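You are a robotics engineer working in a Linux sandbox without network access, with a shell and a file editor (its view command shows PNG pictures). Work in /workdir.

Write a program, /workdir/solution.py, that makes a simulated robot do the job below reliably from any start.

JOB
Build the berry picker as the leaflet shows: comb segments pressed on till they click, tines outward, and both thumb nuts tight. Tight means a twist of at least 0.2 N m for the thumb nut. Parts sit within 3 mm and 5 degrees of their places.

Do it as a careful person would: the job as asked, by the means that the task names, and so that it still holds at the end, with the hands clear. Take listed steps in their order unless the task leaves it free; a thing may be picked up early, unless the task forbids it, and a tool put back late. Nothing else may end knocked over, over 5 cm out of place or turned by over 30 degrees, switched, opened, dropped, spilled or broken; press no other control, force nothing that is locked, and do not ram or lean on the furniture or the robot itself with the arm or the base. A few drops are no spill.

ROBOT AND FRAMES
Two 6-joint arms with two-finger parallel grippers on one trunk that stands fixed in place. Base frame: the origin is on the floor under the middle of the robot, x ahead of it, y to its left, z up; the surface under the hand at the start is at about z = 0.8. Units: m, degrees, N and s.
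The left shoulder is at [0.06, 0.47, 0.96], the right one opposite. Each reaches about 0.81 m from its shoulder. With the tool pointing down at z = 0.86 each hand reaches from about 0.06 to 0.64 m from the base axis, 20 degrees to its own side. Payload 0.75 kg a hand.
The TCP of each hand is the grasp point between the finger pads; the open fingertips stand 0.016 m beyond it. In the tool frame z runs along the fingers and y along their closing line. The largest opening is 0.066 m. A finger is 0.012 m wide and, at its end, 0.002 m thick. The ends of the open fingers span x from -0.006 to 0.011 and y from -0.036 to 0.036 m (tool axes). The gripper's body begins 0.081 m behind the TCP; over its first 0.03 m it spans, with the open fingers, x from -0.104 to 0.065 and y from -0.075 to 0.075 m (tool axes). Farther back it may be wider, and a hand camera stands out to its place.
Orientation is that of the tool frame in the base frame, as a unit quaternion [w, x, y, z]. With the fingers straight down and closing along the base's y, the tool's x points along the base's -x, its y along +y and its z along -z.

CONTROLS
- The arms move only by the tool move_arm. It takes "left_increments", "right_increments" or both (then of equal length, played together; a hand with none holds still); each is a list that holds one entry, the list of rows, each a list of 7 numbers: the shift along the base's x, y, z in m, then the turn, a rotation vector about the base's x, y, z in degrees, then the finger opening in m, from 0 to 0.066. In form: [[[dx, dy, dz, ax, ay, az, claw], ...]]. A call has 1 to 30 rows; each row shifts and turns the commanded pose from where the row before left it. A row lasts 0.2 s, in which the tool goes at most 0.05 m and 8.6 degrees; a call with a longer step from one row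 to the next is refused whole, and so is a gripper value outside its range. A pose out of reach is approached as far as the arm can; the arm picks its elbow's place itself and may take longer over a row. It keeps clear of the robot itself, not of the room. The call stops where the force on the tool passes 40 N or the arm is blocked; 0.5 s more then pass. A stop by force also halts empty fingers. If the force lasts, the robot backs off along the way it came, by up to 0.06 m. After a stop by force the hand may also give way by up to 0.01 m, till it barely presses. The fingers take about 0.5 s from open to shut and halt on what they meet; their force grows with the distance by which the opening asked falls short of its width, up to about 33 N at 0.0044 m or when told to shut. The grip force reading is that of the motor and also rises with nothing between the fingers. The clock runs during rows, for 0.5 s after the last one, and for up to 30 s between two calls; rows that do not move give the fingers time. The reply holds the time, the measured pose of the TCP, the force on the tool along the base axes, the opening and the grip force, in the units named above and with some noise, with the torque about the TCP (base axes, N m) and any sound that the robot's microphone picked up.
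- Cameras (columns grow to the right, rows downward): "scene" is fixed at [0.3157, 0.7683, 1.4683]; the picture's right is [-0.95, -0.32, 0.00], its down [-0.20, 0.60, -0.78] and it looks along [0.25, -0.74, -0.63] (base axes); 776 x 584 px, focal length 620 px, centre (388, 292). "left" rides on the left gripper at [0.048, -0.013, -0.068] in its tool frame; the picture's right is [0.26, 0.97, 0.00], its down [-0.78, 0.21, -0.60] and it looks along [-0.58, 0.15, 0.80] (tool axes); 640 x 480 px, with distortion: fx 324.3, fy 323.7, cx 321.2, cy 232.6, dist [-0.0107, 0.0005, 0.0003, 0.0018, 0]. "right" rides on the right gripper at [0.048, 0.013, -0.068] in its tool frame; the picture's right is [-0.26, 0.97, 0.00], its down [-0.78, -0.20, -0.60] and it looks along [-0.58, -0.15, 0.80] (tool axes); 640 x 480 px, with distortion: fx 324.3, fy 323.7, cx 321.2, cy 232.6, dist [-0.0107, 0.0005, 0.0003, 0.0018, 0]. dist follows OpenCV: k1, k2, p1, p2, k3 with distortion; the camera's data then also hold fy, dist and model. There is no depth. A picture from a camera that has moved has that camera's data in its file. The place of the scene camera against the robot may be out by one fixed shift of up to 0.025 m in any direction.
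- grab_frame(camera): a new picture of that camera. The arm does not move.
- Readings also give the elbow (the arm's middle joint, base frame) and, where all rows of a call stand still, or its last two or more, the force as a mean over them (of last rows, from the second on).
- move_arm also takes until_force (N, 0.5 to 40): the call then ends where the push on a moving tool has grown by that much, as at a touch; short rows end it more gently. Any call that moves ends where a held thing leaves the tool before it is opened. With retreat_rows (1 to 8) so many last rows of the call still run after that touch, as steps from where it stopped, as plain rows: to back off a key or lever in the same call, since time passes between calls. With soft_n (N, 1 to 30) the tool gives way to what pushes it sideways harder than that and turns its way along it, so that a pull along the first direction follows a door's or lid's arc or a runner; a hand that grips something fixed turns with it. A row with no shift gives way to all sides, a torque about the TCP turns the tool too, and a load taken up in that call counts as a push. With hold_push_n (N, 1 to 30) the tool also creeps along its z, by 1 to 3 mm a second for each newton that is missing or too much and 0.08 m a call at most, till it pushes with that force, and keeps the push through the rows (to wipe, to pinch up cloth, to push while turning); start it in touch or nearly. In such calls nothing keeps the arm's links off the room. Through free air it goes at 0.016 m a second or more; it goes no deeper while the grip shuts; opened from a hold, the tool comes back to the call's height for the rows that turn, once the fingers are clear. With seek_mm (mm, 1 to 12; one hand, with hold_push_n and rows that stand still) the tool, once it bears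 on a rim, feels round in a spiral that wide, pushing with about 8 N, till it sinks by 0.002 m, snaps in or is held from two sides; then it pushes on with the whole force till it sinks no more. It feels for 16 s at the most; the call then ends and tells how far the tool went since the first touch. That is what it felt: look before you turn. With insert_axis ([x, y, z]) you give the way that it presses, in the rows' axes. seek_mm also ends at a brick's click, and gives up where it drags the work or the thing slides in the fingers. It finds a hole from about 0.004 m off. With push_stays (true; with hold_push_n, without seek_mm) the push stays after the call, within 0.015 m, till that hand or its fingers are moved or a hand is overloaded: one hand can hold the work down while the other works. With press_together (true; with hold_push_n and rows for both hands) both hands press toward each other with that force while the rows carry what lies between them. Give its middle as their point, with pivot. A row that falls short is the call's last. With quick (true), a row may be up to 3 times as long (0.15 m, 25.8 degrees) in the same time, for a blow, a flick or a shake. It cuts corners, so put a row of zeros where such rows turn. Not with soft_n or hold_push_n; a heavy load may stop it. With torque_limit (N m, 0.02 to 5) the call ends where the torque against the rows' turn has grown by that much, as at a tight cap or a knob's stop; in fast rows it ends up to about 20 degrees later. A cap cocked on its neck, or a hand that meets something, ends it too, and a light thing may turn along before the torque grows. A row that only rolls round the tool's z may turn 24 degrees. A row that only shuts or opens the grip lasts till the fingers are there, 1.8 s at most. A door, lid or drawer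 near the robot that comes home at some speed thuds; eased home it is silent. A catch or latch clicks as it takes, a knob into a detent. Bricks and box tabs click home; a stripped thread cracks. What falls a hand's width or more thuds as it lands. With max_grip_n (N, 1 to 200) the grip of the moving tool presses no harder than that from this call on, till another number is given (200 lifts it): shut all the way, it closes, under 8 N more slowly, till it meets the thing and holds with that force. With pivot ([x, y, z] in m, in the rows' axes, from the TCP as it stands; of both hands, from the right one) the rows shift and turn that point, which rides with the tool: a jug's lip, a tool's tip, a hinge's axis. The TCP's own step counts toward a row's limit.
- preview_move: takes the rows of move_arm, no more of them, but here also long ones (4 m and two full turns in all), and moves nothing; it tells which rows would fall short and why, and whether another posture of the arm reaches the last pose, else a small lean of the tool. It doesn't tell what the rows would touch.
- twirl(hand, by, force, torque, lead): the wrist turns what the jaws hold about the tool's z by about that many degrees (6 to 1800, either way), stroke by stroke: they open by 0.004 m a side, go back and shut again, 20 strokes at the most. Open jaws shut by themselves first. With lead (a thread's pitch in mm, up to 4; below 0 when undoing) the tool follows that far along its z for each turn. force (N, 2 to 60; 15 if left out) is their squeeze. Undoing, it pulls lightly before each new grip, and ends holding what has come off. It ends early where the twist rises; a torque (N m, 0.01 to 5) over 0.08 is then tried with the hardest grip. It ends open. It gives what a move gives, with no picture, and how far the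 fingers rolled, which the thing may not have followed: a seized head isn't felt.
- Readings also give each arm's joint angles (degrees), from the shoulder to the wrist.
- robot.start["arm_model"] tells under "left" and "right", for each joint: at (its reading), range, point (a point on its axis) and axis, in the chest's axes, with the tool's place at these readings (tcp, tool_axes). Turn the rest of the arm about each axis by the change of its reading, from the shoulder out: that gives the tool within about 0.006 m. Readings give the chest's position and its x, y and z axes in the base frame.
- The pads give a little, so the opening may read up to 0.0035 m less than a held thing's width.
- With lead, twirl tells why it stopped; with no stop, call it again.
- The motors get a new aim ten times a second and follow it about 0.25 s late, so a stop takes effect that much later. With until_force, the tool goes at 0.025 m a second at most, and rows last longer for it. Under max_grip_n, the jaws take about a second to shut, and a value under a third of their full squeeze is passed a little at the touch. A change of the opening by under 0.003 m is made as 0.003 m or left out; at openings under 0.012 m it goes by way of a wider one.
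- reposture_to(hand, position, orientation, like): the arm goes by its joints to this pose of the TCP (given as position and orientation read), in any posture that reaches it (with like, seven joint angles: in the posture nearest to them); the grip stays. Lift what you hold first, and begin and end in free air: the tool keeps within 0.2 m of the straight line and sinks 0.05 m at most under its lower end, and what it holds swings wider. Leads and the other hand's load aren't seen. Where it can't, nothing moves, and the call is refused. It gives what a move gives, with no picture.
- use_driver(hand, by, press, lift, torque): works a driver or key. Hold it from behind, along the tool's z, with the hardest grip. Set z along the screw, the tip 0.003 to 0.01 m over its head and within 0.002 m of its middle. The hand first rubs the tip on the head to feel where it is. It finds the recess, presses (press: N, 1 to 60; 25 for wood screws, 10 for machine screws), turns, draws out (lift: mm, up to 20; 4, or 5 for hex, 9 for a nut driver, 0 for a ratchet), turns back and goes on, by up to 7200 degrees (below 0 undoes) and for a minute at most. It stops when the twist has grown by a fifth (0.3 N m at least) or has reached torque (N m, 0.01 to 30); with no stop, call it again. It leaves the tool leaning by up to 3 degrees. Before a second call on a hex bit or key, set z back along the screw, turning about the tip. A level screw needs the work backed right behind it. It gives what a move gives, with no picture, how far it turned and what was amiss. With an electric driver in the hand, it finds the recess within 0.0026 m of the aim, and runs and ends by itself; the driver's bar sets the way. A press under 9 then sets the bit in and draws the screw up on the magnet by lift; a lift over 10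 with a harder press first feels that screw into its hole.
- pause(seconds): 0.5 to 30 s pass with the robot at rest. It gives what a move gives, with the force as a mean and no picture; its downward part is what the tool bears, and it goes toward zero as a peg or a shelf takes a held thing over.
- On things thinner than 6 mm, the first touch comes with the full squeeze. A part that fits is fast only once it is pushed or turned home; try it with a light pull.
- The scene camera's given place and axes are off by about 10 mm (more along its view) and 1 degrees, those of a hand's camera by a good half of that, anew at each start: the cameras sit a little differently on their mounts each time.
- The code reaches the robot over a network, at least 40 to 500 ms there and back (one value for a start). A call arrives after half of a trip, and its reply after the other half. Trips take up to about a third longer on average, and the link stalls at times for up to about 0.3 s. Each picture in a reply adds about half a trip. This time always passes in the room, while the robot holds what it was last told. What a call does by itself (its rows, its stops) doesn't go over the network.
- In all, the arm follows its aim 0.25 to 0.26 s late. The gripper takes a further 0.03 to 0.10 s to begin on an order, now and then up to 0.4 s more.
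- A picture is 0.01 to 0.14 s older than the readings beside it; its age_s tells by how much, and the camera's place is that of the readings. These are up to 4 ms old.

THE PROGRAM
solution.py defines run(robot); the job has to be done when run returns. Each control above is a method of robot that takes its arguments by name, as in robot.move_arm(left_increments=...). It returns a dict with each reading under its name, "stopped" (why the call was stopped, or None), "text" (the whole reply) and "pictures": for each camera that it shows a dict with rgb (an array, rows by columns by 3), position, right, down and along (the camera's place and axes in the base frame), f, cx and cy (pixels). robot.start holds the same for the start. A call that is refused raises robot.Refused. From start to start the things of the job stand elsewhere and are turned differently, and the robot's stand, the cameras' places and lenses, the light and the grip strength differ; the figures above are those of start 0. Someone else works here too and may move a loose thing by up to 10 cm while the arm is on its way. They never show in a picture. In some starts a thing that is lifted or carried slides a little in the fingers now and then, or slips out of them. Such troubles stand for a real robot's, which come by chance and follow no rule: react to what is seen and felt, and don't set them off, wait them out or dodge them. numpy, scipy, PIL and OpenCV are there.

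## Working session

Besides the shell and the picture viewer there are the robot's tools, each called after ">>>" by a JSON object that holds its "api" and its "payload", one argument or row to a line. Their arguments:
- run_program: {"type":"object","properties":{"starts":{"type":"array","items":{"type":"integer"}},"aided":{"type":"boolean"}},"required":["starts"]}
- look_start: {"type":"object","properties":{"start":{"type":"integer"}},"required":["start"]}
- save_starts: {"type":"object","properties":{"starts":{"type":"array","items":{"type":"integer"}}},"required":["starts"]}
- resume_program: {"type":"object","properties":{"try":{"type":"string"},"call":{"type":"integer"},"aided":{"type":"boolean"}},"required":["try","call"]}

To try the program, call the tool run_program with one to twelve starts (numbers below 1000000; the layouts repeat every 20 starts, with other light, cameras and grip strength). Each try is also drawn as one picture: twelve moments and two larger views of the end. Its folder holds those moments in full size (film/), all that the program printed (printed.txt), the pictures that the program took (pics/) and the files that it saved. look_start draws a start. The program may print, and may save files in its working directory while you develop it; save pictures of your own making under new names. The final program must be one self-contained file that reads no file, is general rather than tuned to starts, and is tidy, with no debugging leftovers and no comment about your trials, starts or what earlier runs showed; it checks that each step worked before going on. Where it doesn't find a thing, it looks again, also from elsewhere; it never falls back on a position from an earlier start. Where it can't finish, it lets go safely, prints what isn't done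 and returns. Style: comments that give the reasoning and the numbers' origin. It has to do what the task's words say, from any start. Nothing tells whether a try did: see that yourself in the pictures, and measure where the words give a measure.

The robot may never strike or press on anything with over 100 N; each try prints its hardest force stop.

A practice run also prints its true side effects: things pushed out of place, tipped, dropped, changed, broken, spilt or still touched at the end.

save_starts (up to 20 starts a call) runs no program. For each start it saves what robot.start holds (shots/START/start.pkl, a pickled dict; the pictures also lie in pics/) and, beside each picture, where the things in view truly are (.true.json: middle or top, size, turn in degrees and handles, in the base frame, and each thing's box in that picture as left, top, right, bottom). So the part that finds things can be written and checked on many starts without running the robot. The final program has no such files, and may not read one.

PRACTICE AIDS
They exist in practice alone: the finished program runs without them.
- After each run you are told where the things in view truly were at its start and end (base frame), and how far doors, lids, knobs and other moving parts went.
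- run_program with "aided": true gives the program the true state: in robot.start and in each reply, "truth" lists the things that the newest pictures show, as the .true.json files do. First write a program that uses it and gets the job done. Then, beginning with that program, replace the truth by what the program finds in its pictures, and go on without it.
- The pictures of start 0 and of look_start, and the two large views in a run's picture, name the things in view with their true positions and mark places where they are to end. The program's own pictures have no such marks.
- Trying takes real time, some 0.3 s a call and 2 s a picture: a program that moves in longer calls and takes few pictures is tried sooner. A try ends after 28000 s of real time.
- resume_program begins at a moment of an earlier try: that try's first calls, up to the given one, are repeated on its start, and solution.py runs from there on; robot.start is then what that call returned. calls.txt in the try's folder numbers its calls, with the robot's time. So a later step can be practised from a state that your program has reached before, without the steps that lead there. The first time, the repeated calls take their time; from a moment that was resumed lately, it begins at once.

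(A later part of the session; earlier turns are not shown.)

```bash
cd /workdir && cat src/g_bench.py
```

```text
# ---------------------------------------------------------------------------
# What is where: keeping track of the parts in the hands' pictures.
# ---------------------------------------------------------------------------
# Shares of edge points met. A part in its place gives 0.45 to 0.8, in deep shade down to 0.3;
# a wrong place gives 0.2, seldom more.
GOOD_FIT, FAIR_FIT = 0.45, 0.28
SEARCH_FIT = 0.37       # the best of many wrong places scores higher than a single one
STOCK = dict({kind: len(seats) for kind, seats in SEATS.items()}, board=1)
# Where each hand looks straight down, on its own side of the floor: together they see all of the board twice.
SURVEY = np.array([(0.1, 0.18, 0), (-0.1, 0.12, 0), (-0.08, 0.32, 0), (0.08, 0.3, 0)])
EVERYWHERE = (0, 0), (0.3, 0.52)    # middle and half size of the board, with a margin


class Bench:
    def __init__(self, robot):
        self.robot = robot
        self.arms = [Arm(robot, 'left'), Arm(robot, 'right')]
        self.floor, self.board = Part('floor', np.eye(4)), None
        self.parts = [self.floor]
        self.floor_seen = self.floor.T
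        self.chance = np.random.default_rng(0)
        for arm in self.arms:   # till the floor is found, the work frame is where both hands reach well
            arm.base = pose((-0.45, 0, -0.81))

    def besides(self, *parts):
        return [p for p in self.parts if p not in parts and all(p is not arm.load for arm in self.arms)]

    def built(self):
        return [p for p in self.parts if p.seat is not None]

    def loose(self, *kinds):
        return [p for p in self.besides() if p.kind in (kinds or SEATS) and p.seat is None]

    def free_seats(self, kind):
        return [pose(np.array(seat) * MM) for seat in SEATS[kind][sum(p.kind == kind for p in self.built()):]]

    def lacking(self, kind):
        return STOCK[kind] - sum(p.kind == kind for p in self.parts)

    def assembly(self):
        """The floor with all that is built on it, as one shape."""
        shape = Shape()
        shape.add(self.floor.shape, np.eye(4))
        for part in self.built():
            shape.add(part.shape, part.seat)
        return shape.done()

    def move_floor(self, T):
        self.floor.T = flat(*T[:2, 3], 0, yaw_of(T))
        for part in self.built():
            part.T = self.floor.T @ part.seat

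    def in_the_way(self, arm, picture, shape, T, leave_out):
        """The things that may hide some of a shape at T (camera's axes), as fit wants them."""
        back = inv(arm.tool_at(picture.q) @ arm.lens())
        things = [(p.shape, back @ p.T) for p in self.besides(*leave_out) if p.kind not in ('board', 'surroundings')]
        if arm.load and arm.load not in leave_out:
            things.append((arm.load.shape, inv(arm.lens()) @ arm.hold))
        middle = apply(T, shape.middle)

        def may_hide(other, U):
            at = apply(U, other.middle)
            share = np.clip(at @ middle / (middle @ middle), 0, 1)
            return np.linalg.norm(at - share * middle) < other.span + share * shape.span
        return [thing for thing in things if may_hide(*thing)]

    def sight(self, arm, picture, shape, T, doubt, leave_out):
        """Fits a shape that is expected at T. Adds to the fit its pose in the work frame: as this
        arm sees it from here (seen), and with the camera's share of the difference taken off (true)."""
        guess, both = arm.expect(picture.q, T), doubt + arm.doubt_of(picture.q, T)
        found = fit(picture, shape, guess, both, self.in_the_way(arm, picture, shape, guess, leave_out))
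        step = between(guess, found.T)
        found.seen, found.true = nudge(T, step), nudge(T, doubt @ np.linalg.solve(both, step))
        return found

    def sight_floor(self, arm, picture):
        """Follows the floor, which lies loose, with what is built on it. Returns its pose as this
        arm sees it from here; if it is all but hidden, as it was last seen."""
        shape, built, fits = self.assembly(), self.built(), []
        for shift in (1.5, 6):
            doubt = spread((shift, shift, 0.01), (0.01, 0.01, shift / 2))
            fits.append(self.sight(arm, picture, shape, self.floor.T, doubt, [self.floor, *built]))
            note('floor', fits[-1], between(self.floor.T, fits[-1].seen))
            if fits[-1].score > GOOD_FIT:
                break
        found = fits[-1] if fits[-1].score > fits[0].score + 0.08 else fits[0]
        # A wide search that comes back to the same place vouches for a poor score.
        agreed = np.linalg.norm(fits[0].T[:3, 3] - fits[-1].T[:3, 3]) < 1 * MM
        if found.score > FAIR_FIT - 0.05 * agreed and found.firm >= 40:
            self.floor_seen = found.seen
            self.move_floor(found.true)
        elif found.firm >= 100:
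            raise Missing(self.floor)
        return self.floor_seen

    def sight_loose(self, arm, picture, part, doubt):
        """Follows a part that lies about, give or take doubt in mm and degrees.
        Returns its pose as this arm sees it."""
        found = self.sight(arm, picture, part.shape, part.T, lying_doubt(part.T, doubt, doubt), [part])
        note(part.kind, found, between(part.T, found.seen))
        if found.score < FAIR_FIT:
            raise Missing(part)
        part.T = found.true
        return found.seen

    def sight_load(self, arm, picture):
        """Checks how the part sits between the fingers; tells whether it has been seen there.

        One camera tells little along its line of sight, so the hold found at the picking stands
        until the part has plainly slid down the pads or turned on them."""
        pads = pose(TIP - Z * 6 * MM)
        roll = 3.0 if arm.load.kind in ('gate', 'lid') else 0.3      # these two are held by round bars
        # The small parts are too light to turn on the pads by themselves.
        handicap = 0.03 if arm.load.kind in ('comb', 'nut') and not arm.pressed else 0.001

        def fit_at(hold, shift, turn):
            A = adjoint(inv(hold) @ pads)
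            doubt = A @ spread((shift, 0.15, shift), (roll, turn, 0.3)) @ A.T
            return fit(picture, arm.load.shape, inv(arm.lens()) @ hold, doubt, tries=2)

        kept, down = fit_at(arm.taken, 0.3, 0.4), -arm.tool[2, :3] * (1, 0, 1)
        others = [fit_at(shifted(arm.taken, down * way * MM), 1.2, 0.5) for way in range(-6, 22, 3)]
        others += [fit_at(pads @ pose(turn=rot(Y * angle * DEG)) @ inv(pads) @ arm.taken, 1.0, 2.5)
                   for angle in range(-45, 46, 5) if angle and handicap * abs(angle) < 0.4]
        for other in others:
            other.score *= min(other.count / max(kept.count, 1), 1)
            other.score -= handicap * abs(rotvec(arm.lens() @ other.T @ inv(arm.taken))[1]) / DEG
        slid = max(others, key=lambda other: other.score)
        note('held ' + arm.load.kind, kept, between(inv(arm.lens()) @ arm.taken, kept.T))
        if slid.score > max(kept.score + 0.1, 0.4):
            note('     SLID', slid, between(inv(arm.lens()) @ arm.taken, slid.T))
            arm.hold = arm.taken = arm.lens() @ slid.T
        elif kept.score > FAIR_FIT:
            arm.hold = arm.lens() @ kept.T
        return max(kept.score, slid.score) > FAIR_FIT

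    def go(self, arm, q):
        """Takes an arm to joint angles q round all that is known to stand about."""
        for other in self.arms:
            if other is not arm and np.abs(other.q - other.park).max() > 5 * DEG:
                self.travel(other, other.park)
        self.travel(arm, q)

    def travel(self, arm, q):
        arm.bias = np.zeros(6)
        way = plan_way(arm, q, self.besides())
        if way is None:
            raise Trouble('no free way for the %s arm' % arm.name)
        if not arm.follow(way, rest=2):
            raise Trouble('the %s arm was stopped on its way' % arm.name)

    def look(self, arm, target, offset, up=0.35):
        """A picture of a point from an offset to it, or from as near there as the arm reaches."""
        inward = unit((apply(arm.footing(), arm.shoulder) - target) * (1, 1, 0))
        for shift in (*np.arange(0, 0.21, 0.02), -0.05, -0.1):
            q = viewpoint(arm, target, target + offset + inward * shift, self.besides(), up)
            if q is not None:
                self.go(arm, q)
                return arm.photo()
        return None

    def look_aslant(self, arm, distance, heading, elevation, target=Z * 0.02):
        """heading counts in degrees from the arm's shoulder toward the robot's middle."""
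        inward = unit((apply(arm.footing(), arm.shoulder) - target) * (1, 1, 0))
        level = rot(Z * -arm.sign * heading * DEG) @ inward
        return self.look(arm, target, distance * (level * np.cos(elevation * DEG) + Z * np.sin(elevation * DEG)))

    def learn_fingers(self, arm, picture):
        """The fingers in a picture tell where the camera sits on the hand."""
        picture.free[:] = True
        guess, doubt = arm.expect(None, np.eye(4)), arm.doubt_of(None, np.eye(4))
        found = fit(picture, make_blades(picture.gap), guess, doubt)
        found = fit(picture, make_blades(picture.gap), found.T, doubt / 10 + ARM_NOISE)
        note('blades', found, between(guess, found.T))
        if found.score > 0.4:
            arm.learn(None, np.eye(4), found)
        arm.mask_fingers(picture)
        picture.camera = arm.tool_at(picture.q) @ arm.lens()

    def learn_floor(self, arm, picture):
        found = fit(picture, self.floor.shape, arm.expect(picture.q, self.floor.T), arm.doubt_of(picture.q, self.floor.T))
        note('learn floor', found, between(arm.expect(picture.q, self.floor.T), found.T))
        if found.score < GOOD_FIT or found.count < 150:
            return False
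        arm.learn(picture.q, self.floor.T, found)
        return True

    def find_floor(self, arm, picture):
        """Searches a picture for the floor, and ties the arm's work frame to it."""
        self.learn_fingers(arm, picture)
        fits = []
        for _, T in Overhead([picture], (0, 0), (0.35, 0.5)).search(self.floor.shape, 0, 4):
            for quarter in range(4):     # its outline is all but square; the pegs tell its front
                guess = inv(picture.camera) @ T @ flat(0, 0, 0, quarter * np.pi / 2)
                sight = unit(inv(guess)[:3, 3])
                doubt = spread(3, 3)
                doubt[:3, :3] += np.outer(sight, sight) * (15 * MM) ** 2
                found = fit(picture, self.floor.shape, guess, doubt)
                fits.append(fit(picture, self.floor.shape, found.T, doubt / 4))
        found = max(fits, key=lambda f: f.score * min(f.count, 300))
        say('   floor search', np.array([f.score for f in fits]), found.count)
        if found.score < GOOD_FIT or found.count < 150:
            return False
        T = picture.camera @ found.T
        arm.base = inv(flat(*T[:3, 3], yaw_of(T))) @ arm.base
        arm.learn(picture.q, np.eye(4), found)
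        return True

    def calibrate(self, arm):
        """Learns an arm's errors from views of the floor all round. Returns the pictures."""
        unlearnt = arm.base, arm.errors, arm.doubt
        for heading, aside in ((20, 0), (-30, 0), (50, 0), (0, 0.2), (0, -0.2), (10, 0)):
            (arm.base, arm.errors, arm.doubt), arm.sightings = unlearnt, []
            pictures, agreed = [self.look_aslant(arm, 0.32, heading, 58, Y * aside)], 0
            if not pictures[0] or not self.find_floor(arm, pictures[0]):
                continue
            for i, view in enumerate(((-10, 38), (-60, 42), (40, 38), (85, 45))):
                arm.grip = OPEN if i % 2 else 0.04
                picture = self.look_aslant(arm, 0.25, *view)
                if picture:
                    self.learn_fingers(arm, picture)
                    agreed += self.learn_floor(arm, picture)
                    pictures.append(picture)
                if i == 1 and not agreed:
                    break
            if agreed >= 2:
                return pictures
        raise Trouble('the floor of the picker is nowhere to be seen')

    def arm_for(self, target):
        """The nearer of the empty hands, opened so that it sees as much as it can."""
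        arm = min((arm for arm in self.arms if not arm.load),
                  key=lambda arm: np.linalg.norm(apply(arm.footing(), arm.shoulder) - target))
        arm.grip = OPEN
        return arm

    def look_down(self, target, arm=None):
        """A picture from above. No two are taken from quite the same place, so that a second
        look has other shadows and glare."""
        offset = Z * 0.34 + self.chance.uniform(-0.02, 0.02, 3)
        return self.look(arm or self.arm_for(target), target * (1, 1, 0), offset, up=0.1)

    def confirm(self, pictures, shape, T, leave_out=(), doubt=3.0):
        """Fits a guess in the three pictures that show it best. Returns its score and its pose."""
        def worth(picture):
            guess = inv(picture.camera) @ T
            others = self.in_the_way(picture.arm, picture, shape, guess, leave_out)
            return len(visible_edges(picture, shape, guess, others)[0]) * picture.camera[2, 3] / (guess[:3, 3] ** 2).sum()
        worths = np.array([worth(picture) for picture in pictures])
        views = [pictures[i] for i in np.argsort(-worths)[:3] if worths[i] > 0.4 * worths.max()]
        scores = []
        for picture, shift in [(p, doubt) for p in views[:1]] + [(p, 0.7) for p in views[::-1]]:
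            turn = shift * MM / max(shape.span, 0.06) / DEG
            found = self.sight(picture.arm, picture, shape, T, lying_doubt(T, shift, turn), leave_out)
            scores.append(found.score)
            T = found.true if found.score > FAIR_FIT else T
        return np.mean(scores[1:] or [0]), T

    def claim_edges(self, picture):
        """Marks the known parts' edges, so that a search does not take them for another part's."""
        for part in [self.floor, *self.built(), *self.loose()]:
            T = inv(picture.camera) @ part.T
            others = self.in_the_way(picture.arm, picture, part.shape, T, [part])
            for pixel, normal in zip(*visible_edges(picture, part.shape, T, others)[2:4]):
                ends = np.rint(pixel + np.outer((-3, 3), normal[::-1] * (1, -1))).astype(int).tolist()
                cv2.line(picture.claimed, *ends, 1, 3)

    def is_free(self, shape, T):
        return not any(overlap(shape, T, p.shape, p.T) for p in self.besides() if p.kind not in ('board', 'rack'))

    def guesses(self, overhead, kind, rest, height):
        """Where a thing may lie in a given way at about a given height, the likeliest first."""
        for likely, T in overhead.search(rest.shape, height, 40, 1 if rest.quarters else SYMMETRY[kind]):
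            T[2, 3] = 0
            if kind == 'board' or not self.board:
                poses = [T]
            elif kind in SLOTS and not rest.quarters and overhead.may_be_slot(T @ SLOTS[kind]):
                poses = [shifted(T, -Z * SLOTS[kind][2, 3])]
            else:
                poses = [T, resting(rest.shape, T, [self.board]), resting(rest.shape, T, self.besides())]
            for i, U in enumerate(poses):
                is_new = not any(np.allclose(U, other, atol=1 * MM) for other in poses[:i])
                if is_new and abs(U[2, 3] - height) < 10 * MM and self.is_free(rest.shape, U):
                    yield likely, U

    def finds_of(self, overhead, kind, fallen):
        """Places where a kind of thing seems to be, as (merit, kind, pose). It stands in a rack, on
        the board or on the table; if it may have fallen, it lies any way up, also on other things."""
        heights = [4] if kind in SLOTS else [0] if kind == 'board' else [0, -12]
        if fallen and kind != 'board':
            heights = [0, -12, 12] + [80] * (kind == 'nut')
        finds = []
        for rest, height in itertools.product(rests_of(kind)[:None if fallen else 1], heights):
            for likely, guess in itertools.islice(self.guesses(overhead, kind, rest, height * MM), self.lacking(kind) + 4):
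                score, T = self.confirm(overhead.pictures, SHAPES[kind], guess @ rest.T)
                if FAIR_FIT < score < GOOD_FIT:
                    again = self.confirm(overhead.pictures, SHAPES[kind], T, doubt=6.0)
                    score, T = again if again[0] > score + 0.05 else (score, T)
                if score > SEARCH_FIT and overhead.has_its_colour(kind, T):
                    oddness = 0.04 * bool(rest.quarters) + 0.08 * (guess[2, 3] > 7 * MM)
                    finds.append((score + likely / 2 - oddness, kind, T))
                    say('         cand', kind, '%.2f %.2f' % (score, likely), (T[:3, 3] / MM).round(), round(tilt_of(T) / DEG))
        return finds

    def discover(self, pictures, middle, half, fallen=True, hints=()):
        """Searches pictures for the things that are not accounted for; hints are (kind, pose) of
        places to try as well. A side and a back look much alike, so all kinds compete for each place."""
        overhead = Overhead(pictures, middle, half)
        for picture in pictures:
            self.claim_edges(picture)
        for kinds in (['board'], SEATS):
            finds = [(*find, False) for kind in filter(self.lacking, kinds) for find in self.finds_of(overhead, kind, fallen)]
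            for kind, guess in (hint for hint in hints if hint[0] in kinds):
                score, T = self.confirm(pictures, SHAPES[kind], guess, doubt=1.0)
                finds += [(score + 0.25, kind, T, True)] * bool(score > SEARCH_FIT and overhead.has_its_colour(kind, T))
            for merit, kind, T, hinted in sorted(finds, key=lambda find: -find[0]):
                if self.lacking(kind) and (hinted or self.is_free(SHAPES[kind], T)):
                    say('found', kind, '%.2f' % merit, (T[:3, 3] / MM).round(), round(yaw_of(T) / DEG), round(tilt_of(T) / DEG))
                    self.take_in(Part(kind, T))
                else: say('      no', kind, '%.2f' % merit, (T[:3, 3] / MM).round(), round(yaw_of(T) / DEG), round(tilt_of(T) / DEG))

    def take_in(self, part):
        self.parts.append(part)
        if part.kind == 'board':
            self.board, part.T = part, flat(*part.T[:2, 3], 0, wrap(2 * yaw_of(part.T)) / 2)
            self.parts.append(Part('surroundings', part.T))
        elif part.kind in SLOTS and 3 * MM < part.T[2, 3] < 7.5 * MM and tilt_of(part.T) < 10 * DEG:
            rack = Part('rack', part.T @ SLOTS[part.kind])
            self.parts = [p for p in self.parts
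                          if p.kind != 'rack' or np.linalg.norm(p.T[:3, 3] - rack.T[:3, 3]) > 0.03] + [rack]

    def get_ready(self):
        """Finds the floor, learns both arms' errors by it, and takes stock."""
        pictures = []
        for arm in self.arms:
            arm.anchor(arm.park)
        for arm in self.arms:
            arm.base = self.arms[0].footing()
            pictures += self.calibrate(arm)
            arm.grip = OPEN
            for target in SURVEY * (1, -arm.sign, 1):
                picture = self.look_down(target, arm)
                if picture:
                    self.learn_floor(arm, picture)
                    pictures.append(picture)
        for picture in pictures:
            picture.camera = picture.arm.tool_at(picture.q) @ picture.arm.lens()
        self.discover(pictures, *EVERYWHERE, fallen=False)
        for _ in range(2):
            if any(map(self.lacking, STOCK)):
                self.survey()
        if not self.board:
            raise Trouble('the board is nowhere to be seen')

    def search(self, pictures, middle, half, hints=()):
        """Like discover, but each find has to stand up to two looks from nearby and aslant,
        which also tell best which way up it lies."""
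        known, examined = list(self.parts), []
        for rounds_left in (2, 1, 0):
            self.parts = list(known)
            self.discover(pictures, middle, half, hints=hints)
            places = [apply(p.T, p.shape.middle) for p in self.loose() if p not in known]
            places = [at for at in places if all(np.linalg.norm(at - other) > 0.04 for other in examined)]
            if not (places and rounds_left):
                return
            examined += places
            pictures = pictures + [picture for at in places for picture in self.look_closely(at)]

    def look_closely(self, at):
        return list(filter(None, [self.look_aslant(self.arm_for(at), 0.19, heading, 52, at) for heading in (-50, 50)]))

    def look_over(self, targets):
        pictures = list(filter(None, map(self.look_down, targets)))
        if not pictures:
            raise Trouble('no hand can look there')
        return pictures

    def look_around(self, T):
        return self.look_over([T[:3, 3] + rot(Z * angle * DEG) @ X * 0.05 for angle in (60, 180, 300)])

    def survey(self):
        """Looks all over the board, checks the loose parts' places, and searches for what lacks."""
        pictures = self.look_over([target * (1, side, 1) + self.chance.uniform(-0.04, 0.04, 3)
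                                   for side in (1, -1) for target in SURVEY])
        for part in self.loose():
            score, part.T = self.confirm(pictures, part.shape, part.T, [part])
            if score < FAIR_FIT:
                self.parts.remove(part)
        self.search(pictures, *EVERYWHERE)

    def find_floor_again(self):
        pictures, shape = self.look_around(self.floor.T), self.assembly()
        guesses = [T for _, T in Overhead(pictures, self.floor.T[:2, 3], (0.26, 0.26)).search(shape, 0, 6)]
        score, T = max((self.confirm(pictures, shape, T, [self.floor, *self.built()]) for T in [self.floor.T, *guesses]),
                       key=lambda find: find[0])
        say('floor again', score, between(self.floor.T, T) / SC)
        if score < FAIR_FIT:
            raise Missing(self.floor)
        self.move_floor(T)
        self.floor.lost, self.floor_seen = False, self.floor.T

    def find_again(self, part):
        """Searches for a part round the place where it was, and then everywhere. It may also be
        there still, or have dropped into its seat."""
        self.parts.remove(part)
        hints = [(part.kind, T) for T in [part.T] + [self.floor.T @ seat for seat in self.free_seats(part.kind)[:1]]]
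        self.search(self.look_around(part.T), part.T[:2, 3], (0.22, 0.22), hints)
        if self.lacking(part.kind):
            self.survey()
```

```bash
cd /workdir && cat src/d_arm.py
```

```text
# ---------------------------------------------------------------------------
# The arms. Joints are (waist, shoulder, elbow, forearm roll, wrist pitch, tool roll).
# Poses are kept in the work frame: that of the picker's floor where it was first seen.
# ---------------------------------------------------------------------------
UPPER = np.array([0.06, 0.0, 0.3])      # shoulder to elbow at rest, from arm_model
FOREARM, HAND = 0.3, 0.1998             # elbow to wrist, wrist to TCP
DOWN = np.diag([-1.0, 1.0, -1.0])       # the tool pointing down, its camera toward the robot
TIP = np.array([3.3, 0, 16]) * MM       # middle of the fingertips' edge in the tool frame
OPEN = 0.066
# A joint's aim has to lead it by the sag to carry the arm, and by the band on top of that to
# overcome its friction. Measured by stepping the arms to and fro, with the wrist 0.5 m out;
# the shoulder's figures grow with that distance, by the last two (per m).
SAG = np.array([0, -1.24, -0.52, 0, 0, 0]) * DEG
BAND = np.array([0.35, 0.70, 0.43, 0.12, 0.14, 0.26]) * DEG
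SAG_GROWTH, BAND_GROWTH = -3.2 * DEG, 1.4 * DEG
STIFFNESS = np.array([75, 150, 185, 38, 40, 25])    # N m for a radian of lead, from the same steps
# What is unknown about an arm before it has seen anything, as standard deviations after the
# manual's figures: six joint zeros, the camera's place on the hand, the robot's place.
ARM_DOUBT = np.r_[np.array([1, 1, 1, 2.5, 2.5, 4]) * DEG, [7 * MM] * 3, [0.6 * DEG] * 3,
                  np.array([15, 15, 8]) * MM, np.array([0.4, 0.4, 2]) * DEG]
# What these 18 numbers leave unexplained of a well-seen pose.
ARM_NOISE = spread(0.3, 0.1)


def finger_pieces(gap):
    """Corners (mm, tool frame) of the fingers' blades and of their thick roots."""
    blade = [(x, y, 16) for x in (-1.7, 8.3) for y in (0, 1.6)]
    neck = [(x, y, -25) for x in (-16.4, 16.4) for y in (4.1, 19.7)]
    root = [(x, y, z) for x in (-26, 26) for y in (4.1, 30) for z in (-43, -81)]
    return [(np.array(piece) + (0, gap / MM / 2, 0)) * (1, side, 1)
            for piece in (blade + neck, neck + root) for side in (-1, 1)]


def make_blades(gap):
    s = Shape()
    for piece in finger_pieces(gap)[:2]:
        s.lump(piece, BLACK, pitch=1.5)
    return s.done()


@functools.lru_cache(None)
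def make_hand(gap):
    """All that rides with the tool, as one hand's camera shows the other hand."""
    s = Shape()
    for piece in finger_pieces(gap):
        s.lump(piece, BLACK, pitch=4)
    s.box((-30, 27), (-75, 75), (-102, -81), BLACK, 8)       # the fingers' rail
    s.box((27, 64), (-25, 25), (-88, -60), BLACK, 8)         # the camera on its stalk
    s.box((-104, -30), (-23, 23), (-135, -97), BLACK, 8)     # the bracket opposite
    s.box((-32, 32), (-32, 32), (-230, -102), BLACK, 15)     # the wrist
    return s.done()


def glide(A, B, shift=10 * MM, turn=4 * DEG):
    """Poses on the straight way from A to B, in steps no longer than given."""
    way, swing = B[:3, 3] - A[:3, 3], rotvec(B @ inv(A))
    count = int(max(np.linalg.norm(way) / shift, np.linalg.norm(swing) / turn)) + 1
    return np.array([pose(A[:3, 3] + way * s, rot(swing * s) @ A[:3, :3])
                     for s in np.arange(1, count + 1) / count])


def joint_line(a, b):
    """Rows from a to b at about 0.2 m/s."""
    count = int(np.max(np.abs(b - a) / (np.array([4, 4, 5, 7, 7, 8]) * DEG))) + 1
    return list(np.linspace(a, b, count + 1)[1:])


class Trouble(Exception):
    """A step that did not work."""


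class Missing(Trouble):
    """Marks a part as lost, so that it is searched for before the next attempt."""

    def __init__(self, part, what='is not where it was'):
        super().__init__('the %s %s' % (part.kind, what))
        part.lost = True


class Arm:
    def __init__(self, robot, name):
        self.robot, self.name = robot, name
        self.sign = -1 if name == 'left' else 1
        start = robot.start
        self.shoulder = np.add(start['chest position'], start['arm_model'][name]['point'][1])
        self.base = np.eye(4)
        self.errors, self.doubt, self.sightings = np.zeros(18), np.diag(ARM_DOUBT ** 2), []
        self.grip, self.load, self.carry = OPEN, None, None
        self.pressed = self.clicked = False     # whether the load has met the picker, and clicked
        self.hold = self.taken = None       # the load's pose in the tool frame: now, and when it was taken
        self.park = self.solve(pose((0.22, -self.sign * 0.33, 1.12), DOWN))     # high, by its own shoulder
        self.take_readings(start)
        self.mount = inv(self.chain(self.q)) @ Picture(start['pictures'][name]).told
        # The joints' aims, the way each last moved (-1, 0, 1), and the lead that was found missing.
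        self.aim, self.way, self.bias = self.q, np.zeros(6), np.zeros(6)
        self.shunned = []       # postures in which the present step has gone wrong

    # ----- kinematics -----
    def chain(self, q, joints=False):
        """The tool's pose for joint angles q as the motors reckon it (and elbow and wrist)."""
        upper = rot(Z * self.sign * q[0]) @ rot(Y * q[1])
        fore = upper @ rot(Y * q[2])
        wrist = fore @ rot(Z * self.sign * q[3]) @ rot(Y * q[4])
        elbow_at = self.shoulder + upper @ UPPER
        wrist_at = elbow_at + fore[:, 2] * FOREARM
        T = pose(wrist_at + wrist[:, 2] * HAND, wrist @ rot(Z * self.sign * q[5]))
        return (T, elbow_at, wrist_at) if joints else T

    def solve(self, T):
        """The inverse of chain, elbow up; T may be a stack of poses."""
        w = T[..., :3, 3] - HAND * T[..., :3, 2] - self.shoulder
        upper, crank = np.linalg.norm(UPPER), np.arctan2(UPPER[0], UPPER[2])
        heading = np.arctan2(w[..., 1], w[..., 0])
        bend = np.arccos(np.clip(((w ** 2).sum(-1) - upper ** 2 - FOREARM ** 2) / (2 * upper * FOREARM), -1, 1))
        lift = (np.arctan2(np.hypot(w[..., 0], w[..., 1]), w[..., 2])
                - np.arctan2(FOREARM * np.sin(bend), upper + FOREARM * np.cos(bend)))
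        fore = Rotation.from_euler('ZY', np.stack([heading, lift + bend], -1).reshape(-1, 2)).as_matrix()
        M = np.swapaxes(fore, 1, 2).reshape(T[..., :3, :3].shape) @ T[..., :3, :3]
        return np.stack([self.sign * heading, lift - crank, bend + crank,
                         self.sign * np.arctan2(M[..., 1, 2], M[..., 0, 2]),
                         np.arccos(np.clip(M[..., 2, 2], -1, 1)),
                         self.sign * np.arctan2(M[..., 2, 1], -M[..., 2, 0])], -1)

    def footing(self, errors=None):
        """The robot's base frame in the work frame."""
        return nudge(np.eye(4), (self.errors if errors is None else errors)[12:]) @ self.base

    def tool_at(self, q, errors=None):
        """Where the tool truly is when the motors read q."""
        errors = self.errors if errors is None else errors
        return self.footing(errors) @ self.chain(q + errors[:6])

    def lens(self, errors=None):
        """Where the camera truly is in the tool frame."""
        return nudge(self.mount, (self.errors if errors is None else errors)[6:12])

    def joints_for(self, T):
        return self.solve(inv(self.footing()) @ T) - self.errors[:6]

    @property
    def tool(self):
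        return self.tool_at(self.q)

    # ----- learning the arm's errors from pictures -----
    def expect(self, q, T, errors=None):
        """A pose in the camera's axes: of the work frame at joint angles q, else of the tool."""
        camera = self.lens(errors) if q is None else self.tool_at(q, errors) @ self.lens(errors)
        return inv(camera) @ T

    def slopes(self, q, T):
        here = self.expect(q, T)
        return np.array([between(here, self.expect(q, T, self.errors + step)) for step in np.eye(18) * 1e-5]).T / 1e-5

    def doubt_of(self, q, T):
        J = self.slopes(q, T)
        return J @ self.doubt @ J.T + ARM_NOISE

    def learn(self, q, T, found):
        """Takes in that a thing at the known pose T was found thus in a picture."""
        damp = np.linalg.inv(np.eye(6) + found.info @ ARM_NOISE)
        self.sightings.append((q, T, found.T, damp @ found.info, damp @ found.pull))
        for _ in range(3):
            info = np.diag(ARM_DOUBT ** -2.0)
            pull = -info @ self.errors
            for q, T, seen, weight, lean in self.sightings:
                J = self.slopes(q, T)
                info += J.T @ weight @ J
                pull += J.T @ (lean - weight @ between(seen, self.expect(q, T)))
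            self.doubt = np.linalg.inv(info)
            self.errors = self.errors + self.doubt @ pull

    # ----- moving -----
    def aim_for(self, q, way):
        farther = np.hypot(*(self.chain(q, joints=True)[2] - self.shoulder)[:2]) - 0.5
        aim = q + SAG + way * BAND + self.bias
        aim[1] += farther * (SAG_GROWTH + way[1] * BAND_GROWTH)
        return aim

    def take_readings(self, reply):
        w, x, y, z = reply[self.name + '_orientation']
        self.q = self.solve(pose(reply[self.name + '_position'], Rotation.from_quat([x, y, z, w]).as_matrix()))
        self.gap = reply[self.name + '_finger_gap']
        self.reply = self.listen(reply)

    def listen(self, reply):
        sounds = reply.get('text', '').partition('heard')[2]
        self.clicked |= 'snap' in sounds or 'click' in sounds
        return reply

    def check_load(self):
        """Even the thinnest part, the gate, keeps the fingers 3 mm apart."""
        if self.load and self.gap < 1.2 * MM:
            part, self.load, self.grip = self.load, None, 0.02
            part.T = self.tool @ self.hold
            raise Missing(part, 'has slipped out of the fingers')

    def anchor(self, q):
        """Goes to q by absolute pose, after which the commanded pose is known exactly."""
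        T = self.chain(q)
        x, y, z, w = Rotation.from_matrix(T[:3, :3]).as_quat()
        try:
            self.take_readings(self.robot.reposture_to(
                hand=self.name, position=T[:3, 3].tolist(), orientation=[w, x, y, z],
                like=np.insert(q / DEG, 2, 0).tolist()))
            self.aim = np.array(q)
            if self.reply['stopped']: say('ANCHOR STOPPED', brief(self.reply))
        except self.robot.Refused as e:
            say('ANCHOR REFUSED', e)
            self.play([q] * 2)
        self.way = np.zeros(6)
        self.check_load()

    def play(self, aims):
        """Sends joint aims as rows; tells whether all of them were played."""
        rows, last = [], self.chain(self.aim)
        for T in map(self.chain, aims):
            for step in glide(last, T, 49 * MM, 8.5 * DEG):
                rows.append([*(step[:3, 3] - last[:3, 3]), *rotvec(step @ inv(last)) / DEG, self.grip])
                last = step
        rows = np.round(rows, 6).tolist()
        for i in range(0, len(rows), 30):
            try:
                self.take_readings(self.robot.move_arm(**{self.name + '_increments': [rows[i:i + 30]]}))
                cut_short = self.reply['stopped'] or any('out of reach' in key for key in self.reply)
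                if cut_short: say('STOPPED', brief(self.reply), self.reply[self.name + '_wrist_force'])
            except self.robot.Refused as e:
                say('REFUSED', e)
                cut_short = True
            if cut_short:
                self.aim = self.q
                return False
        self.aim = np.array(aims[-1])
        return True

    def send(self, aims):
        """Like play. A stop leaves the commanded pose unknown, so the arm is anchored where it is."""
        played = self.play(aims)
        if not played:
            self.anchor(self.aim_for(self.q, np.zeros(6)))
        self.check_load()
        return played

    def jacobian(self, q, point=(0, 0, 0)):
        """How a point of the tool shifts and the tool turns, in the work frame, with each joint."""
        here = self.tool_at(q)
        near = [self.tool_at(q + step) for step in np.eye(6) * 1e-5]
        return np.array([np.r_[apply(T, point) - apply(here, point), rotvec(T @ inv(here))] for T in near]).T / 1e-5

    def aims_along(self, path):
        last, aims = self.q, []
        for q in path:
            moves = np.abs(q - last) > 0.05 * DEG
            self.way = np.where(moves, np.sign(q - last), self.way)
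            last = np.where(moves, q, last)
            aims.append(self.aim_for(last, self.way))
        return aims

    def follow(self, path, rest=1):
        """Takes the joints along a path, each aim leading by the joint's band."""
        aims = self.aims_along(path)
        return self.send(aims + aims[-1:] * rest)

    def line(self, T, shift=15 * MM, turn=6 * DEG, rest=1):
        return self.follow(self.joints_for(glide(self.tool, T, shift, turn)), rest)

    def ramp(self, T, point, drift=(0, 0), roll=0.03 * DEG):
        """The way down to T, as a function that gives the tool's pose at a height above it.

        A joint at rest may be anywhere within its band, but one that slides trails its aim by a
        known amount. So the tool also tilts a little as it comes down, about a point of its own,
        just enough to keep the waist and the elbow sliding (by roll and 0.06 degrees a mm).
        drift is a sideways offset for each unit of height, to pass a neighbour."""
        J, up = self.jacobian(self.joints_for(T), point), np.r_[drift, 1]
        plain = np.linalg.solve(J, np.r_[up, 0, 0, 0])
        rates = plain[0] + np.copysign(roll / MM, plain[0]), min(plain[2], -0.06 * DEG / MM)
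        tilt = J[3:] @ np.linalg.solve(np.vstack([J[[0, 1, 2, 5]], np.eye(6)[[0, 2]]]), np.r_[up, 0, rates])
        pivot = apply(T, point)

        def at(height):
            turn = rot(tilt * max(height, 0))
            return pose(pivot - turn @ pivot + (up if height > 0 else Z) * height, turn) @ T
        return at

    def sliding(self, ramp):
        return np.sign(self.joints_for(ramp(1 * MM)) - self.joints_for(ramp(3 * MM)))

    def poise(self, ramp, height):
        """Goes to a height on a ramp. Rows add up small errors, so it ends by absolute pose."""
        top = ramp(height)
        if np.linalg.norm(top[:3, 3] - self.tool[:3, 3]) > 4 * MM:
            self.line(top, shift=8 * MM, rest=0)
        self.anchor(self.aim_for(self.joints_for(top), -self.sliding(ramp)))

    def step_down(self, ramp, height):
        """A step of about a centimetre down a ramp. Made in one go, it repeats to 0.3 mm;
        in slow rows the joints would stick and slip."""
        self.anchor(self.aim_for(self.joints_for(ramp(height)), self.sliding(ramp)))
        self.way = self.sliding(ramp)

    def ease_down(self, ramp, top, bottom):
        """Down a ramp at 15 mm/s, to set a part on what will bear it."""
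        self.way = self.sliding(ramp)
        aims = [self.aim_for(self.joints_for(ramp(h)), self.way)
                for h in np.linspace(top, bottom, int(abs(top - bottom) / (3 * MM)) + 2)]
        return self.send(aims + aims[-1:] * 2)

    def adapt(self, T, gain=0.7):
        """After a free slide to T. Some of the miss is chance, so not all of it is made good."""
        if abs(self.tool[2, 3] - T[2, 3]) < 6 * MM:
            self.bias = np.clip(self.bias + gain * (self.joints_for(T) - self.q), -1.5 * DEG, 1.5 * DEG)

    def lead_for(self, q, force, point):
        """What the aims need to press straight down. A command that merely lay lower would push
        sideways as well, so each joint gets the lead for its share of the load."""
        return self.jacobian(q, point)[:3].T @ (-Z * force) / STIFFNESS

    def push(self, force, point):
        """Presses down from where the tool is."""
        lead = self.lead_for(self.q, force, point)
        self.way = np.where(np.abs(lead) > 0.2 * BAND, np.sign(lead), 0)
        return self.send(np.linspace(self.aim, self.aim_for(self.q, self.way) + lead, 4)[[1, 2, 3, 3, 3]])

    def bear_along(self, path, force, point):
        """Like follow, but pressing down all the way."""
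        return self.send([aim + self.lead_for(q, force, point) for q, aim in zip(path, self.aims_along(path))])

    def relax(self):
        self.way = np.zeros(6)
        return self.send(np.linspace(self.aim, self.aim_for(self.q, self.way), 3)[[1, 2, 2]])

    # ----- seeing -----
    def photo(self):
        picture = Picture(self.listen(self.robot.grab_frame(camera=self.name))['pictures'][self.name])
        picture.q, picture.gap = self.solve(picture.told @ inv(self.mount)), self.gap
        picture.arm, picture.camera = self, self.tool_at(picture.q) @ self.lens()
        self.mask_fingers(picture)
        return picture

    def mask_fingers(self, picture, margin=3):
        mask = np.zeros(picture.free.shape, np.uint8)
        for piece in finger_pieces(picture.gap):
            # Points all over the piece, as some of its corners lie behind the lens.
            share = np.linspace(0, 1, 9)[:, None, None, None]
            points = apply(inv(self.lens()), (piece * share + piece[:, None] * (1 - share)).reshape(-1, 3) * MM)
            points = points[points[:, 2] > 6 * MM]
            pixels = points[:, :2] / points[:, 2:] * picture.f + picture.centre
            cv2.fillConvexPoly(mask, cv2.convexHull(np.round(pixels).astype(np.int32)), 1)
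        picture.free = cv2.dilate(mask, np.ones((2 * margin + 1,) * 2, np.uint8)) == 0
```

```bash
cd /workdir && cat src/e_plan.py
```

```text
# ---------------------------------------------------------------------------
# Planning: which hand takes a part how, and which way it goes.
# ---------------------------------------------------------------------------
class Part:
    def __init__(self, kind, T):
        self.kind, self.shape, self.T = kind, SHAPES[kind], T
        self.seat = None        # its pose on the floor, once it is built in
        self.lost = False       # whether it has to be searched for
        self.turns = 0.0        # how far a nut has been screwed on
        self.fast = False       # whether a comb has clicked, or a nut is tight


# Places to pinch, in mm: the closing axis, the width there, a point midway between the pads,
# how far the fingertips reach past that point, and a price for being off the part's middle.
# The tips stay above a comb's tines and above the bar's underside, where the combs will be.
PINCHES = dict(
    comb=[(X, 22, (0, 0, 12.5), 5, 0), (Y, 17, (0, 0, 9), 5, 0.3)],
    bar=[(X, 19.6, (0, y, 25), 4, (y / 40) ** 2) for y in (-40, -20, 0, 20, 40)],
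    side=[(Y, 13, (x, 0, z), 10, ((x - 5) / 45) ** 2) for x, z in ((-45, 43), (-12, 51), (0, 51), (28, 51))],
    back=[(X, 12, (0, y, 51), 10, (y / 35) ** 2) for y in (-30, -15, 0, 15, 30)],
    gate=[(X, 7.8, (0, y, 48), 12, (y / 35) ** 2) for y in (-30, -15, 0, 15, 30)],
    lid=[(Y, 22, (x, 0, 41.5), 10, (x / 25) ** 2) for x in (-20, 0, 20)],
    nut=[(X, 26, (0, 0, 10), 6, 0)])
# More of them, for parts that have fallen over.
LOW_PINCHES = dict(
    comb=[(Z, 18, (0, 0, 9), 8, 0)],
    bar=[(X, 19.6, (0, 0, 22), 4, 1), (Z, 9, (0, 0, 23.5), 7, 0)],
    side=[(Z, WALL, (x, 0, 31), 4, ((x - 5) / 20) ** 2) for x in (-10, 3, 25)] + [(Y, 13, (5, 0, 14), 10, 2)],
    back=[(Z, WALL, (0, y, 31), 4, (y / 20) ** 2) for y in (-18, 0, 18)],
    gate=[(Z, 51.9, (0, y, 26), 0.5, (y / 20) ** 2) for y in (-20, 0, 20)],
    nut=[(X, 26, (0, 0, 10), 4, 2)])
ELBOW_LEAST = 29 * DEG      # any straighter, and the elbow no longer follows its aim
TILT_MOST = 50 * DEG        # any more, and the camera or the bracket meets the board
STOPOVER_RISE = 0.03
TRAVEL_HEIGHT = 0.08        # over all that may lie about unseen; the racks' walls end at 68 mm


class Grasp:
    """A way to hold a part: the tool's pose in the part's frame."""

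    def __init__(self, axis, width, point, depth, price, lean):
        along = rot(axis * lean * DEG) @ (X if axis[2] else -Z)
        turn = np.c_[np.cross(axis, along), axis, along]
        depth -= 4 * abs(np.sin(lean * DEG))   # the tips' edge is 10 mm long, so its corner dips in a lean
        self.T = pose(np.array(point) * MM + along * depth * MM - turn @ TIP, turn)
        self.point, self.width, self.price, self.lean = np.array(point) * MM, width * MM, price, lean
        self.opening = min(round(self.width + 14 * MM, 3), OPEN)


@functools.lru_cache(None)
def grasps_of(kind):
    """All grasps in which the hand does not run into the part itself."""
    grasps = [Grasp(side * axis, *figures, lean) for axis, *figures in PINCHES[kind] + LOW_PINCHES.get(kind, [])
              for side in (-1, 1) for lean in (*range(-45, 46, 5), *range(60, 301, 15))]
    return [g for g in grasps if clearance(make_hand(g.opening), g.T, SHAPES[kind], np.eye(4)) > 1 * MM]


def strain(arm, tools, tilt_most=TILT_MOST):
    """How ill a stack of tool poses suits an arm; inf if it cannot take them."""
    q = arm.joints_for(tools)
    tilt = np.arccos(np.clip(-tools[..., 2, 2], -1, 1))
    low = np.array([-100 * DEG, -60 * DEG, ELBOW_LEAST, -100 * DEG, 15 * DEG, -168 * DEG])
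    high = np.array([100, 66, 145, 100, 121, 168]) * DEG
    cost = (tilt / (22 * DEG)) ** 2 + (np.maximum(50 * DEG - q[..., 2], 0) / (14 * DEG)) ** 2
    for posture in arm.shunned:
        cost = cost + 2.5 * np.exp(-(((q - posture) / (30 * DEG)) ** 2).sum(-1))
    return np.where(((q > low) & (q < high)).all(-1) & (tilt < tilt_most), cost, np.inf)


def room(shape, T, parts):
    return min([clearance(shape, T, part.shape, part.T) for part in parts] + [20 * MM])


def arm_room(arm, q, gap, parts):
    """The least room round the hand and the forearm at joint angles q."""
    tool, elbow, wrist = arm.chain(q + arm.errors[:6], joints=True)
    footing = arm.footing()
    forearm = apply(footing, np.linspace(elbow, wrist, 8))
    tall = [p.shape.distance(apply(inv(p.T), forearm), 0.1) - 35 * MM for p in parts if p.kind == 'surroundings']
    return min([room(make_hand(gap), footing @ tool, parts), *tall])


class Station:
    """A pose in which a part is picked up or put down, and the poses on its way down to it."""

    def __init__(self, kind, T, parts, way=None):
        self.kind, self.T, self.parts = kind, T, parts
        way = way or [shifted(T, Z * STOPOVER_RISE)]
        self.way = np.array([*way, *glide(way[-1], shifted(T, Z * 10 * MM), 30 * MM)])
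        self.known = {}

    def strains(self, arm):
        """For each grasp and each twin pose of the part."""
        holds = twins(self.kind)[None] @ np.array([g.T for g in grasps_of(self.kind)])[:, None]
        return np.max([strain(arm, T @ holds) for T in (self.T, *self.way[:-1:2])], axis=0)

    def best(self, arm, grasp, strains):
        """The least cost of a grasp here, tight places counted in, and the part's twin pose for it."""
        if (arm, grasp) not in self.known:
            best = np.inf, None
            for i in np.argsort(strains):
                if strains[i] >= best[0]:
                    break
                twin = twins(self.kind)[i]
                cost = strains[i] + self.tightness(arm, grasp.opening, twin @ grasp.T)
                if cost < best[0]:
                    best = cost, self.T @ twin
            self.known[arm, grasp] = best
        return self.known[arm, grasp]

    def tightness(self, arm, opening, hold):
        # The fingertips come near the board and the neighbours by design; the rest of the hand
        # is judged on the way down as well, where it wants more room.
        low = arm_room(arm, arm.joints_for(self.T @ hold), opening, self.parts)
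        if low < 0.3 * MM:
            return np.inf
        high = min(arm_room(arm, q, opening, self.parts) for q in arm.joints_for(self.way @ hold))
        return np.inf if high < 2.5 * MM else 0.3 * soft(low, 3 * MM, 0) + 2 * soft(high, 9 * MM, 2 * MM)


class Anywhere:
    """Stands in for a station of which only the way that the part lies is known."""

    def __init__(self, kind, quarters):
        self.kind, self.rests = kind, [rest for rest in rests_of(kind) if rest.quarters == quarters]

    def strains(self, arm):
        ups = np.vstack([(rest.T @ twins(self.kind))[:, 2, :3] for rest in self.rests])
        return np.where(np.array([-g.T[:3, 2] for g in grasps_of(self.kind)]) @ ups.T > np.cos(TILT_MOST), 0, np.inf)

    def best(self, arm, grasp, strains):
        return strains.min(), None


def way_in(kind, T, rider=np.eye(4)):
    """The poses on a part's way to its seat at T, or those of what rides with it."""
    return [T @ flat(x * MM, 0, z * MM, yaw * DEG) @ rider for x, z, yaw in WAYS_IN[kind]]


class Carry:
    """One hand takes a part from one pose to another."""

    def __init__(self, arm, grasp, start, end, cost):
        self.arm, self.grasp, self.start, self.end, self.cost = arm, grasp, start, end, cost
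        self.seat = None        # the end in the floor's frame, if the part is built in there


def plan_carry(arms, start, end, limit=np.inf):
    """The cheapest carry from one station to another, or None."""
    grasps, offers, best = grasps_of(start.kind), [], None
    for arm in arms:
        a, b = start.strains(arm), end.strains(arm)
        hopes = a.min(1) + b.min(1) + [g.price for g in grasps]
        offers += [(hopes[i], arm, grasps[i], a[i], b[i]) for i in np.flatnonzero(hopes < limit)]
    for hope, arm, grasp, a, b in sorted(offers, key=lambda offer: offer[0]):
        if hope >= limit:
            break
        at_end, end_pose = end.best(arm, grasp, b)
        if at_end < limit:
            at_start, start_pose = start.best(arm, grasp, a)
            if at_start + at_end + grasp.price < limit:
                limit = at_start + at_end + grasp.price
                best = Carry(arm, grasp, start_pose, end_pose, limit)
    return best


def varied_grasps(arms, station):
    """For each arm and each lean the cheapest grasp that suits a station, as (cost, arm, grasp)."""
    grasps, found = grasps_of(station.kind), {}
    for arm in arms:
        strains = station.strains(arm)
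        hopes = strains.min(1) + [g.price for g in grasps]
        for i in np.argsort(hopes)[:np.isfinite(hopes).sum()]:
            key = arm, *grasps[i].T[:3, 1:3].round(2).ravel()
            if key not in found and (grasps[i].lean % 10 == 0 or grasps[i].lean % 45 == 0):
                cost = station.best(arm, grasps[i], strains[i])[0] + grasps[i].price
                if cost < np.inf:
                    found[key] = cost, arm, grasps[i]
    return list(found.values())


def free_spots(rest, board, parts):
    """Free poses all over the board for a part that lies in a given way. Each has a price for
    being near other things, or near the front, where the table ends with the board."""
    shape, cell, half = rest.shape, 2 * MM, SHAPES['board'].high[:2]
    free = np.ones((2 * half / cell).astype(int), np.uint8)
    for part in parts:
        if part.kind != 'board':
            for corners in part.shape.corners:
                cells = (apply(inv(board) @ part.T, corners)[:, :2] + half) / cell
                cv2.fillConvexPoly(free, cv2.convexHull(np.round(cells[:, ::-1]).astype(np.int32)), 0)
    distance = cv2.distanceTransform(free, cv2.DIST_L2, 5) * cell
    spots = np.array([flat(x, y, 0, yaw) for yaw in np.arange(0, 2 * np.pi, 20 * DEG)
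                      for x in np.arange(-0.195, 0.15, 0.015) for y in np.arange(-0.3, 0.31, 0.015)])
    footprint = np.array(list(itertools.product(*[np.linspace(low, high, int((high - low) / 0.012) + 2)
                                                  for low, high in zip(shape.low[:2], shape.high[:2])])))
    points = np.swapaxes(spots[:, :2, :2] @ footprint.T, 1, 2) + spots[:, None, :2, 3]
    on_board = (np.abs(points) < half - 4 * MM).all((1, 2))
    cells = ((points[on_board] + half) / cell).astype(int)
    spots, rooms = spots[on_board], distance[cells[..., 0], cells[..., 1]].min(1)
    prices = 1.5 * soft(rooms, 30 * MM, 12 * MM) + soft(spots[:, 0, 3] + half[0], 80 * MM, 20 * MM)
    return board @ spots[rooms > 12 * MM] @ rest.T, prices[rooms > 12 * MM]


def plan_stopover(arms, start, end, board, keep_off, limit=np.inf, rest=None):
    """A carry to a free spot on the board from which a second carry gets to the end station
    (if there is one). Returns the cost of both and the first carry."""
    spots, extras = free_spots(rest or rests_of(start.kind)[0], board, [*start.parts, *keep_off])
    hopes = extras = extras + 1.5 * np.linalg.norm(spots[:, :3, 3] - start.T[:3, 3], axis=1)
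    for station in (start, end) if end else (start,):
        hopes = hopes + np.min([cost + strain(arm, shifted(spots @ grasp.T, Z * STOPOVER_RISE))
                                for cost, arm, grasp in varied_grasps(arms, station)]
                               + [np.full(len(spots), np.inf)], axis=0)
    best = None
    for tried, i in enumerate(np.argsort(hopes)[:80]):
        if hopes[i] >= limit or (best and tried >= 10):
            break
        stop = Station(start.kind, spots[i], start.parts)
        first = plan_carry(arms, start, stop, limit - extras[i])
        second = first and end and plan_carry(arms, stop, end, limit - extras[i] - first.cost)
        if first and (second or not end):
            limit, best = extras[i] + first.cost + (second.cost if end else 0), first
    return limit, best


def plan_righting(arms, start, board, keep_off):
    """A carry that turns a fallen part a quarter toward upright: the hand takes it leaning one way
    and puts it down leaning the other. Failing that, a carry to where this can be done."""
    quarters = rest_of(start).quarters
    for left in (quarters - 1, quarters):
        onward = Anywhere(start.kind, left - 1) if left else None
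        limit, best = np.inf, None
        for rest in rests_of(start.kind):
            if rest.quarters == left and (not onward or onward.rests):
                limit, carry = plan_stopover(arms, start, onward, board, keep_off, limit, rest)
                best = carry or best
        if best:
            return best
    return None


def plan_touch(arms, points, parts):
    """How the shut fingertips get at some points from above: an arm, the tool's pose at the first
    point, and the end of the tips' edge that touches."""
    offers = []
    for heading, lean in itertools.product(range(0, 360, 30), range(-45, 46, 15)):
        turn = rot(Z * heading * DEG) @ DOWN @ rot(Y * lean * DEG)
        corner = TIP - X * 5 * MM * np.sign(round(turn[2, 0], 2))
        tools = np.array([pose(point + Z * rise - turn @ corner, turn) for rise in (0, STOPOVER_RISE) for point in points])
        offers += [(strain(arm, tools).max(), arm, tools, corner) for arm in arms]
    for cost, arm, tools, corner in sorted(offers, key=lambda offer: offer[0]):
        if cost < np.inf and min(arm_room(arm, q, 0.0, parts) for q in arm.joints_for(tools)) > 2 * MM:
            return arm, tools[0], corner
    raise Trouble('no fingertip gets there')


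NUT_OPENING = 0.042


def plan_strokes(arms, T, parts):
    """How to turn a nut at T: an arm, a grasp, and the first and last angle of a clockwise stroke.

    An upright tool seldom reaches that far, so the hand leans and swings round the rod."""
    angles, best, plan = -np.arange(48) * 15 * DEG, np.inf, None
    for arm, grasp in itertools.product(arms, [g for g in grasps_of('nut') if g.T[0, 1] > 0 and not g.price]):
        tools = np.array([T @ flat(0, 0, 0, angle) @ grasp.T for angle in angles])
        costs, q = strain(arm, tools), arm.joints_for(tools)
        for i in np.flatnonzero(costs[:24] < best):
            costs[[i, i + 24]] += np.interp(arm_room(arm, q[i], NUT_OPENING, parts) / MM, (1.9, 2, 5), (1e3, 3, 0))
        for first, count in itertools.product(range(24), range(3, 13)):
            span = slice(first, first + count + 1)
            cost = costs[span].max() + 24 / count
            if cost < min(best, 1e3) and np.abs(np.diff(q[span], axis=0)).max() < 40 * DEG:
                best, plan = cost, (arm, grasp, angles[first], angles[first + count])
    return plan


def viewpoint(arm, target, eye, parts, up):
    """Joint angles with the camera at eye and the target in its picture, or None.
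    up is how far above the picture's middle, in focal lengths; the fingertips are at about 0.2."""
    lens, ray = arm.lens(), unit(target - eye)
    square = Rotation.align_vectors([ray], [lens[:3, :3] @ unit(np.array([0, -up, 1]))])[0].as_matrix()
    turns = [rot(ray * roll) @ square for roll in np.arange(0, 360, 10) * DEG]
    tools = np.array([pose(eye - turn @ lens[:3, 3], turn) for turn in turns])
    q = arm.joints_for(tools)
    costs = strain(arm, tools, 75 * DEG) + ((q - arm.q) ** 2).sum(1) / 4
    for i in np.argsort(costs)[:np.isfinite(costs).sum()]:
        if arm_room(arm, q[i], OPEN, parts) > 15 * MM:
            return q[i]
    return None


def raised(arm, q, height):
    """Joint angles with the tool at least that high, drawn in as far as the reach demands."""
    T = arm.tool_at(q)
    if T[2, 3] >= height:
        return q
    T[2, 3] = height
    inward = unit((apply(arm.footing(), arm.shoulder) - T[:3, 3]) * (1, 1, 0))
    while arm.joints_for(T)[2] < min(q[2], 45 * DEG) - 0.1 * DEG:
        T = shifted(T, inward * 4 * MM)
    return arm.joints_for(T)


def plan_way(arm, goal, parts):
    """Rows of joint angles from where the arm is to the goal: up, across as low as is safe,
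    and down. None if there is no such way."""
    gap = round(max(arm.gap, arm.grip), 3)
    riders = [(make_hand(gap), np.eye(4))] + ([(arm.load.shape, arm.hold)] if arm.load else [])
    corners = np.vstack([apply(T, shape.hull) for shape, T in riders])

    def room_at(q):
        tool = arm.tool_at(q)
        return min([arm_room(arm, q, gap, parts)] + [room(shape, tool @ T, parts) for shape, T in riders[1:]])

    ends = [(apply(arm.tool_at(q), corners), room_at(q)) for q in (arm.q, goal)]

    def is_clear(rows):
        for q in [q for a, b in zip(rows, rows[1:]) for q in ((a + b) / 2, b)]:
            points = apply(arm.tool_at(q), corners)
            aside = [np.linalg.norm((points - there)[:, :2], axis=1).max() for there, _ in ends]
            # Near its ends a way need not have more room than they have.
            wanted = min(12 * MM, *[least - 1 * MM + 0.1 * far for far, (_, least) in zip(aside, ends)]) - slack
            if (min(aside) > 60 * MM and points[:, 2].min() < TRAVEL_HEIGHT) or room_at(q) < wanted:
                return False
        return True

    def straight(a, b):
        return [] if a is b else list(arm.joints_for(glide(arm.tool_at(a), arm.tool_at(b), 30 * MM)))

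    def climb(q, height):
        """Straight up if it can; else first back along the fingers, or aslant to some side."""
        T = arm.tool_at(q)
        if T[2, 3] >= height:
            return [q]
        ways = [Z, -T[:3, 2], *[Z + rot(Z * angle * DEG) @ X * 0.4 for angle in range(0, 360, 45)]]
        for via in [q] + [arm.joints_for(shifted(T, way * min(length, height - T[2, 3])))
                          for length in (0.05, 0.12) for way in ways]:
            if via[2] >= min(q[2], ELBOW_LEAST):
                rows = [q] + straight(q, via) + straight(via, raised(arm, via, height))
                if is_clear(rows):
                    return rows
        return None

    for slack, height in itertools.product((0, 3 * MM), (0, *np.arange(0.06, 0.37, 0.025))):
        up = climb(arm.q, height)
        down = up and climb(goal, height)
        if down and is_clear([up[-1]] + joint_line(up[-1], down[-1])):
            # The arm lags a quarter of a second, so it waits at the corners.
            return up[1:] + up[1:][-1:] + joint_line(up[-1], down[-1]) + down[::-1] * (len(down) > 1)
    return None
```

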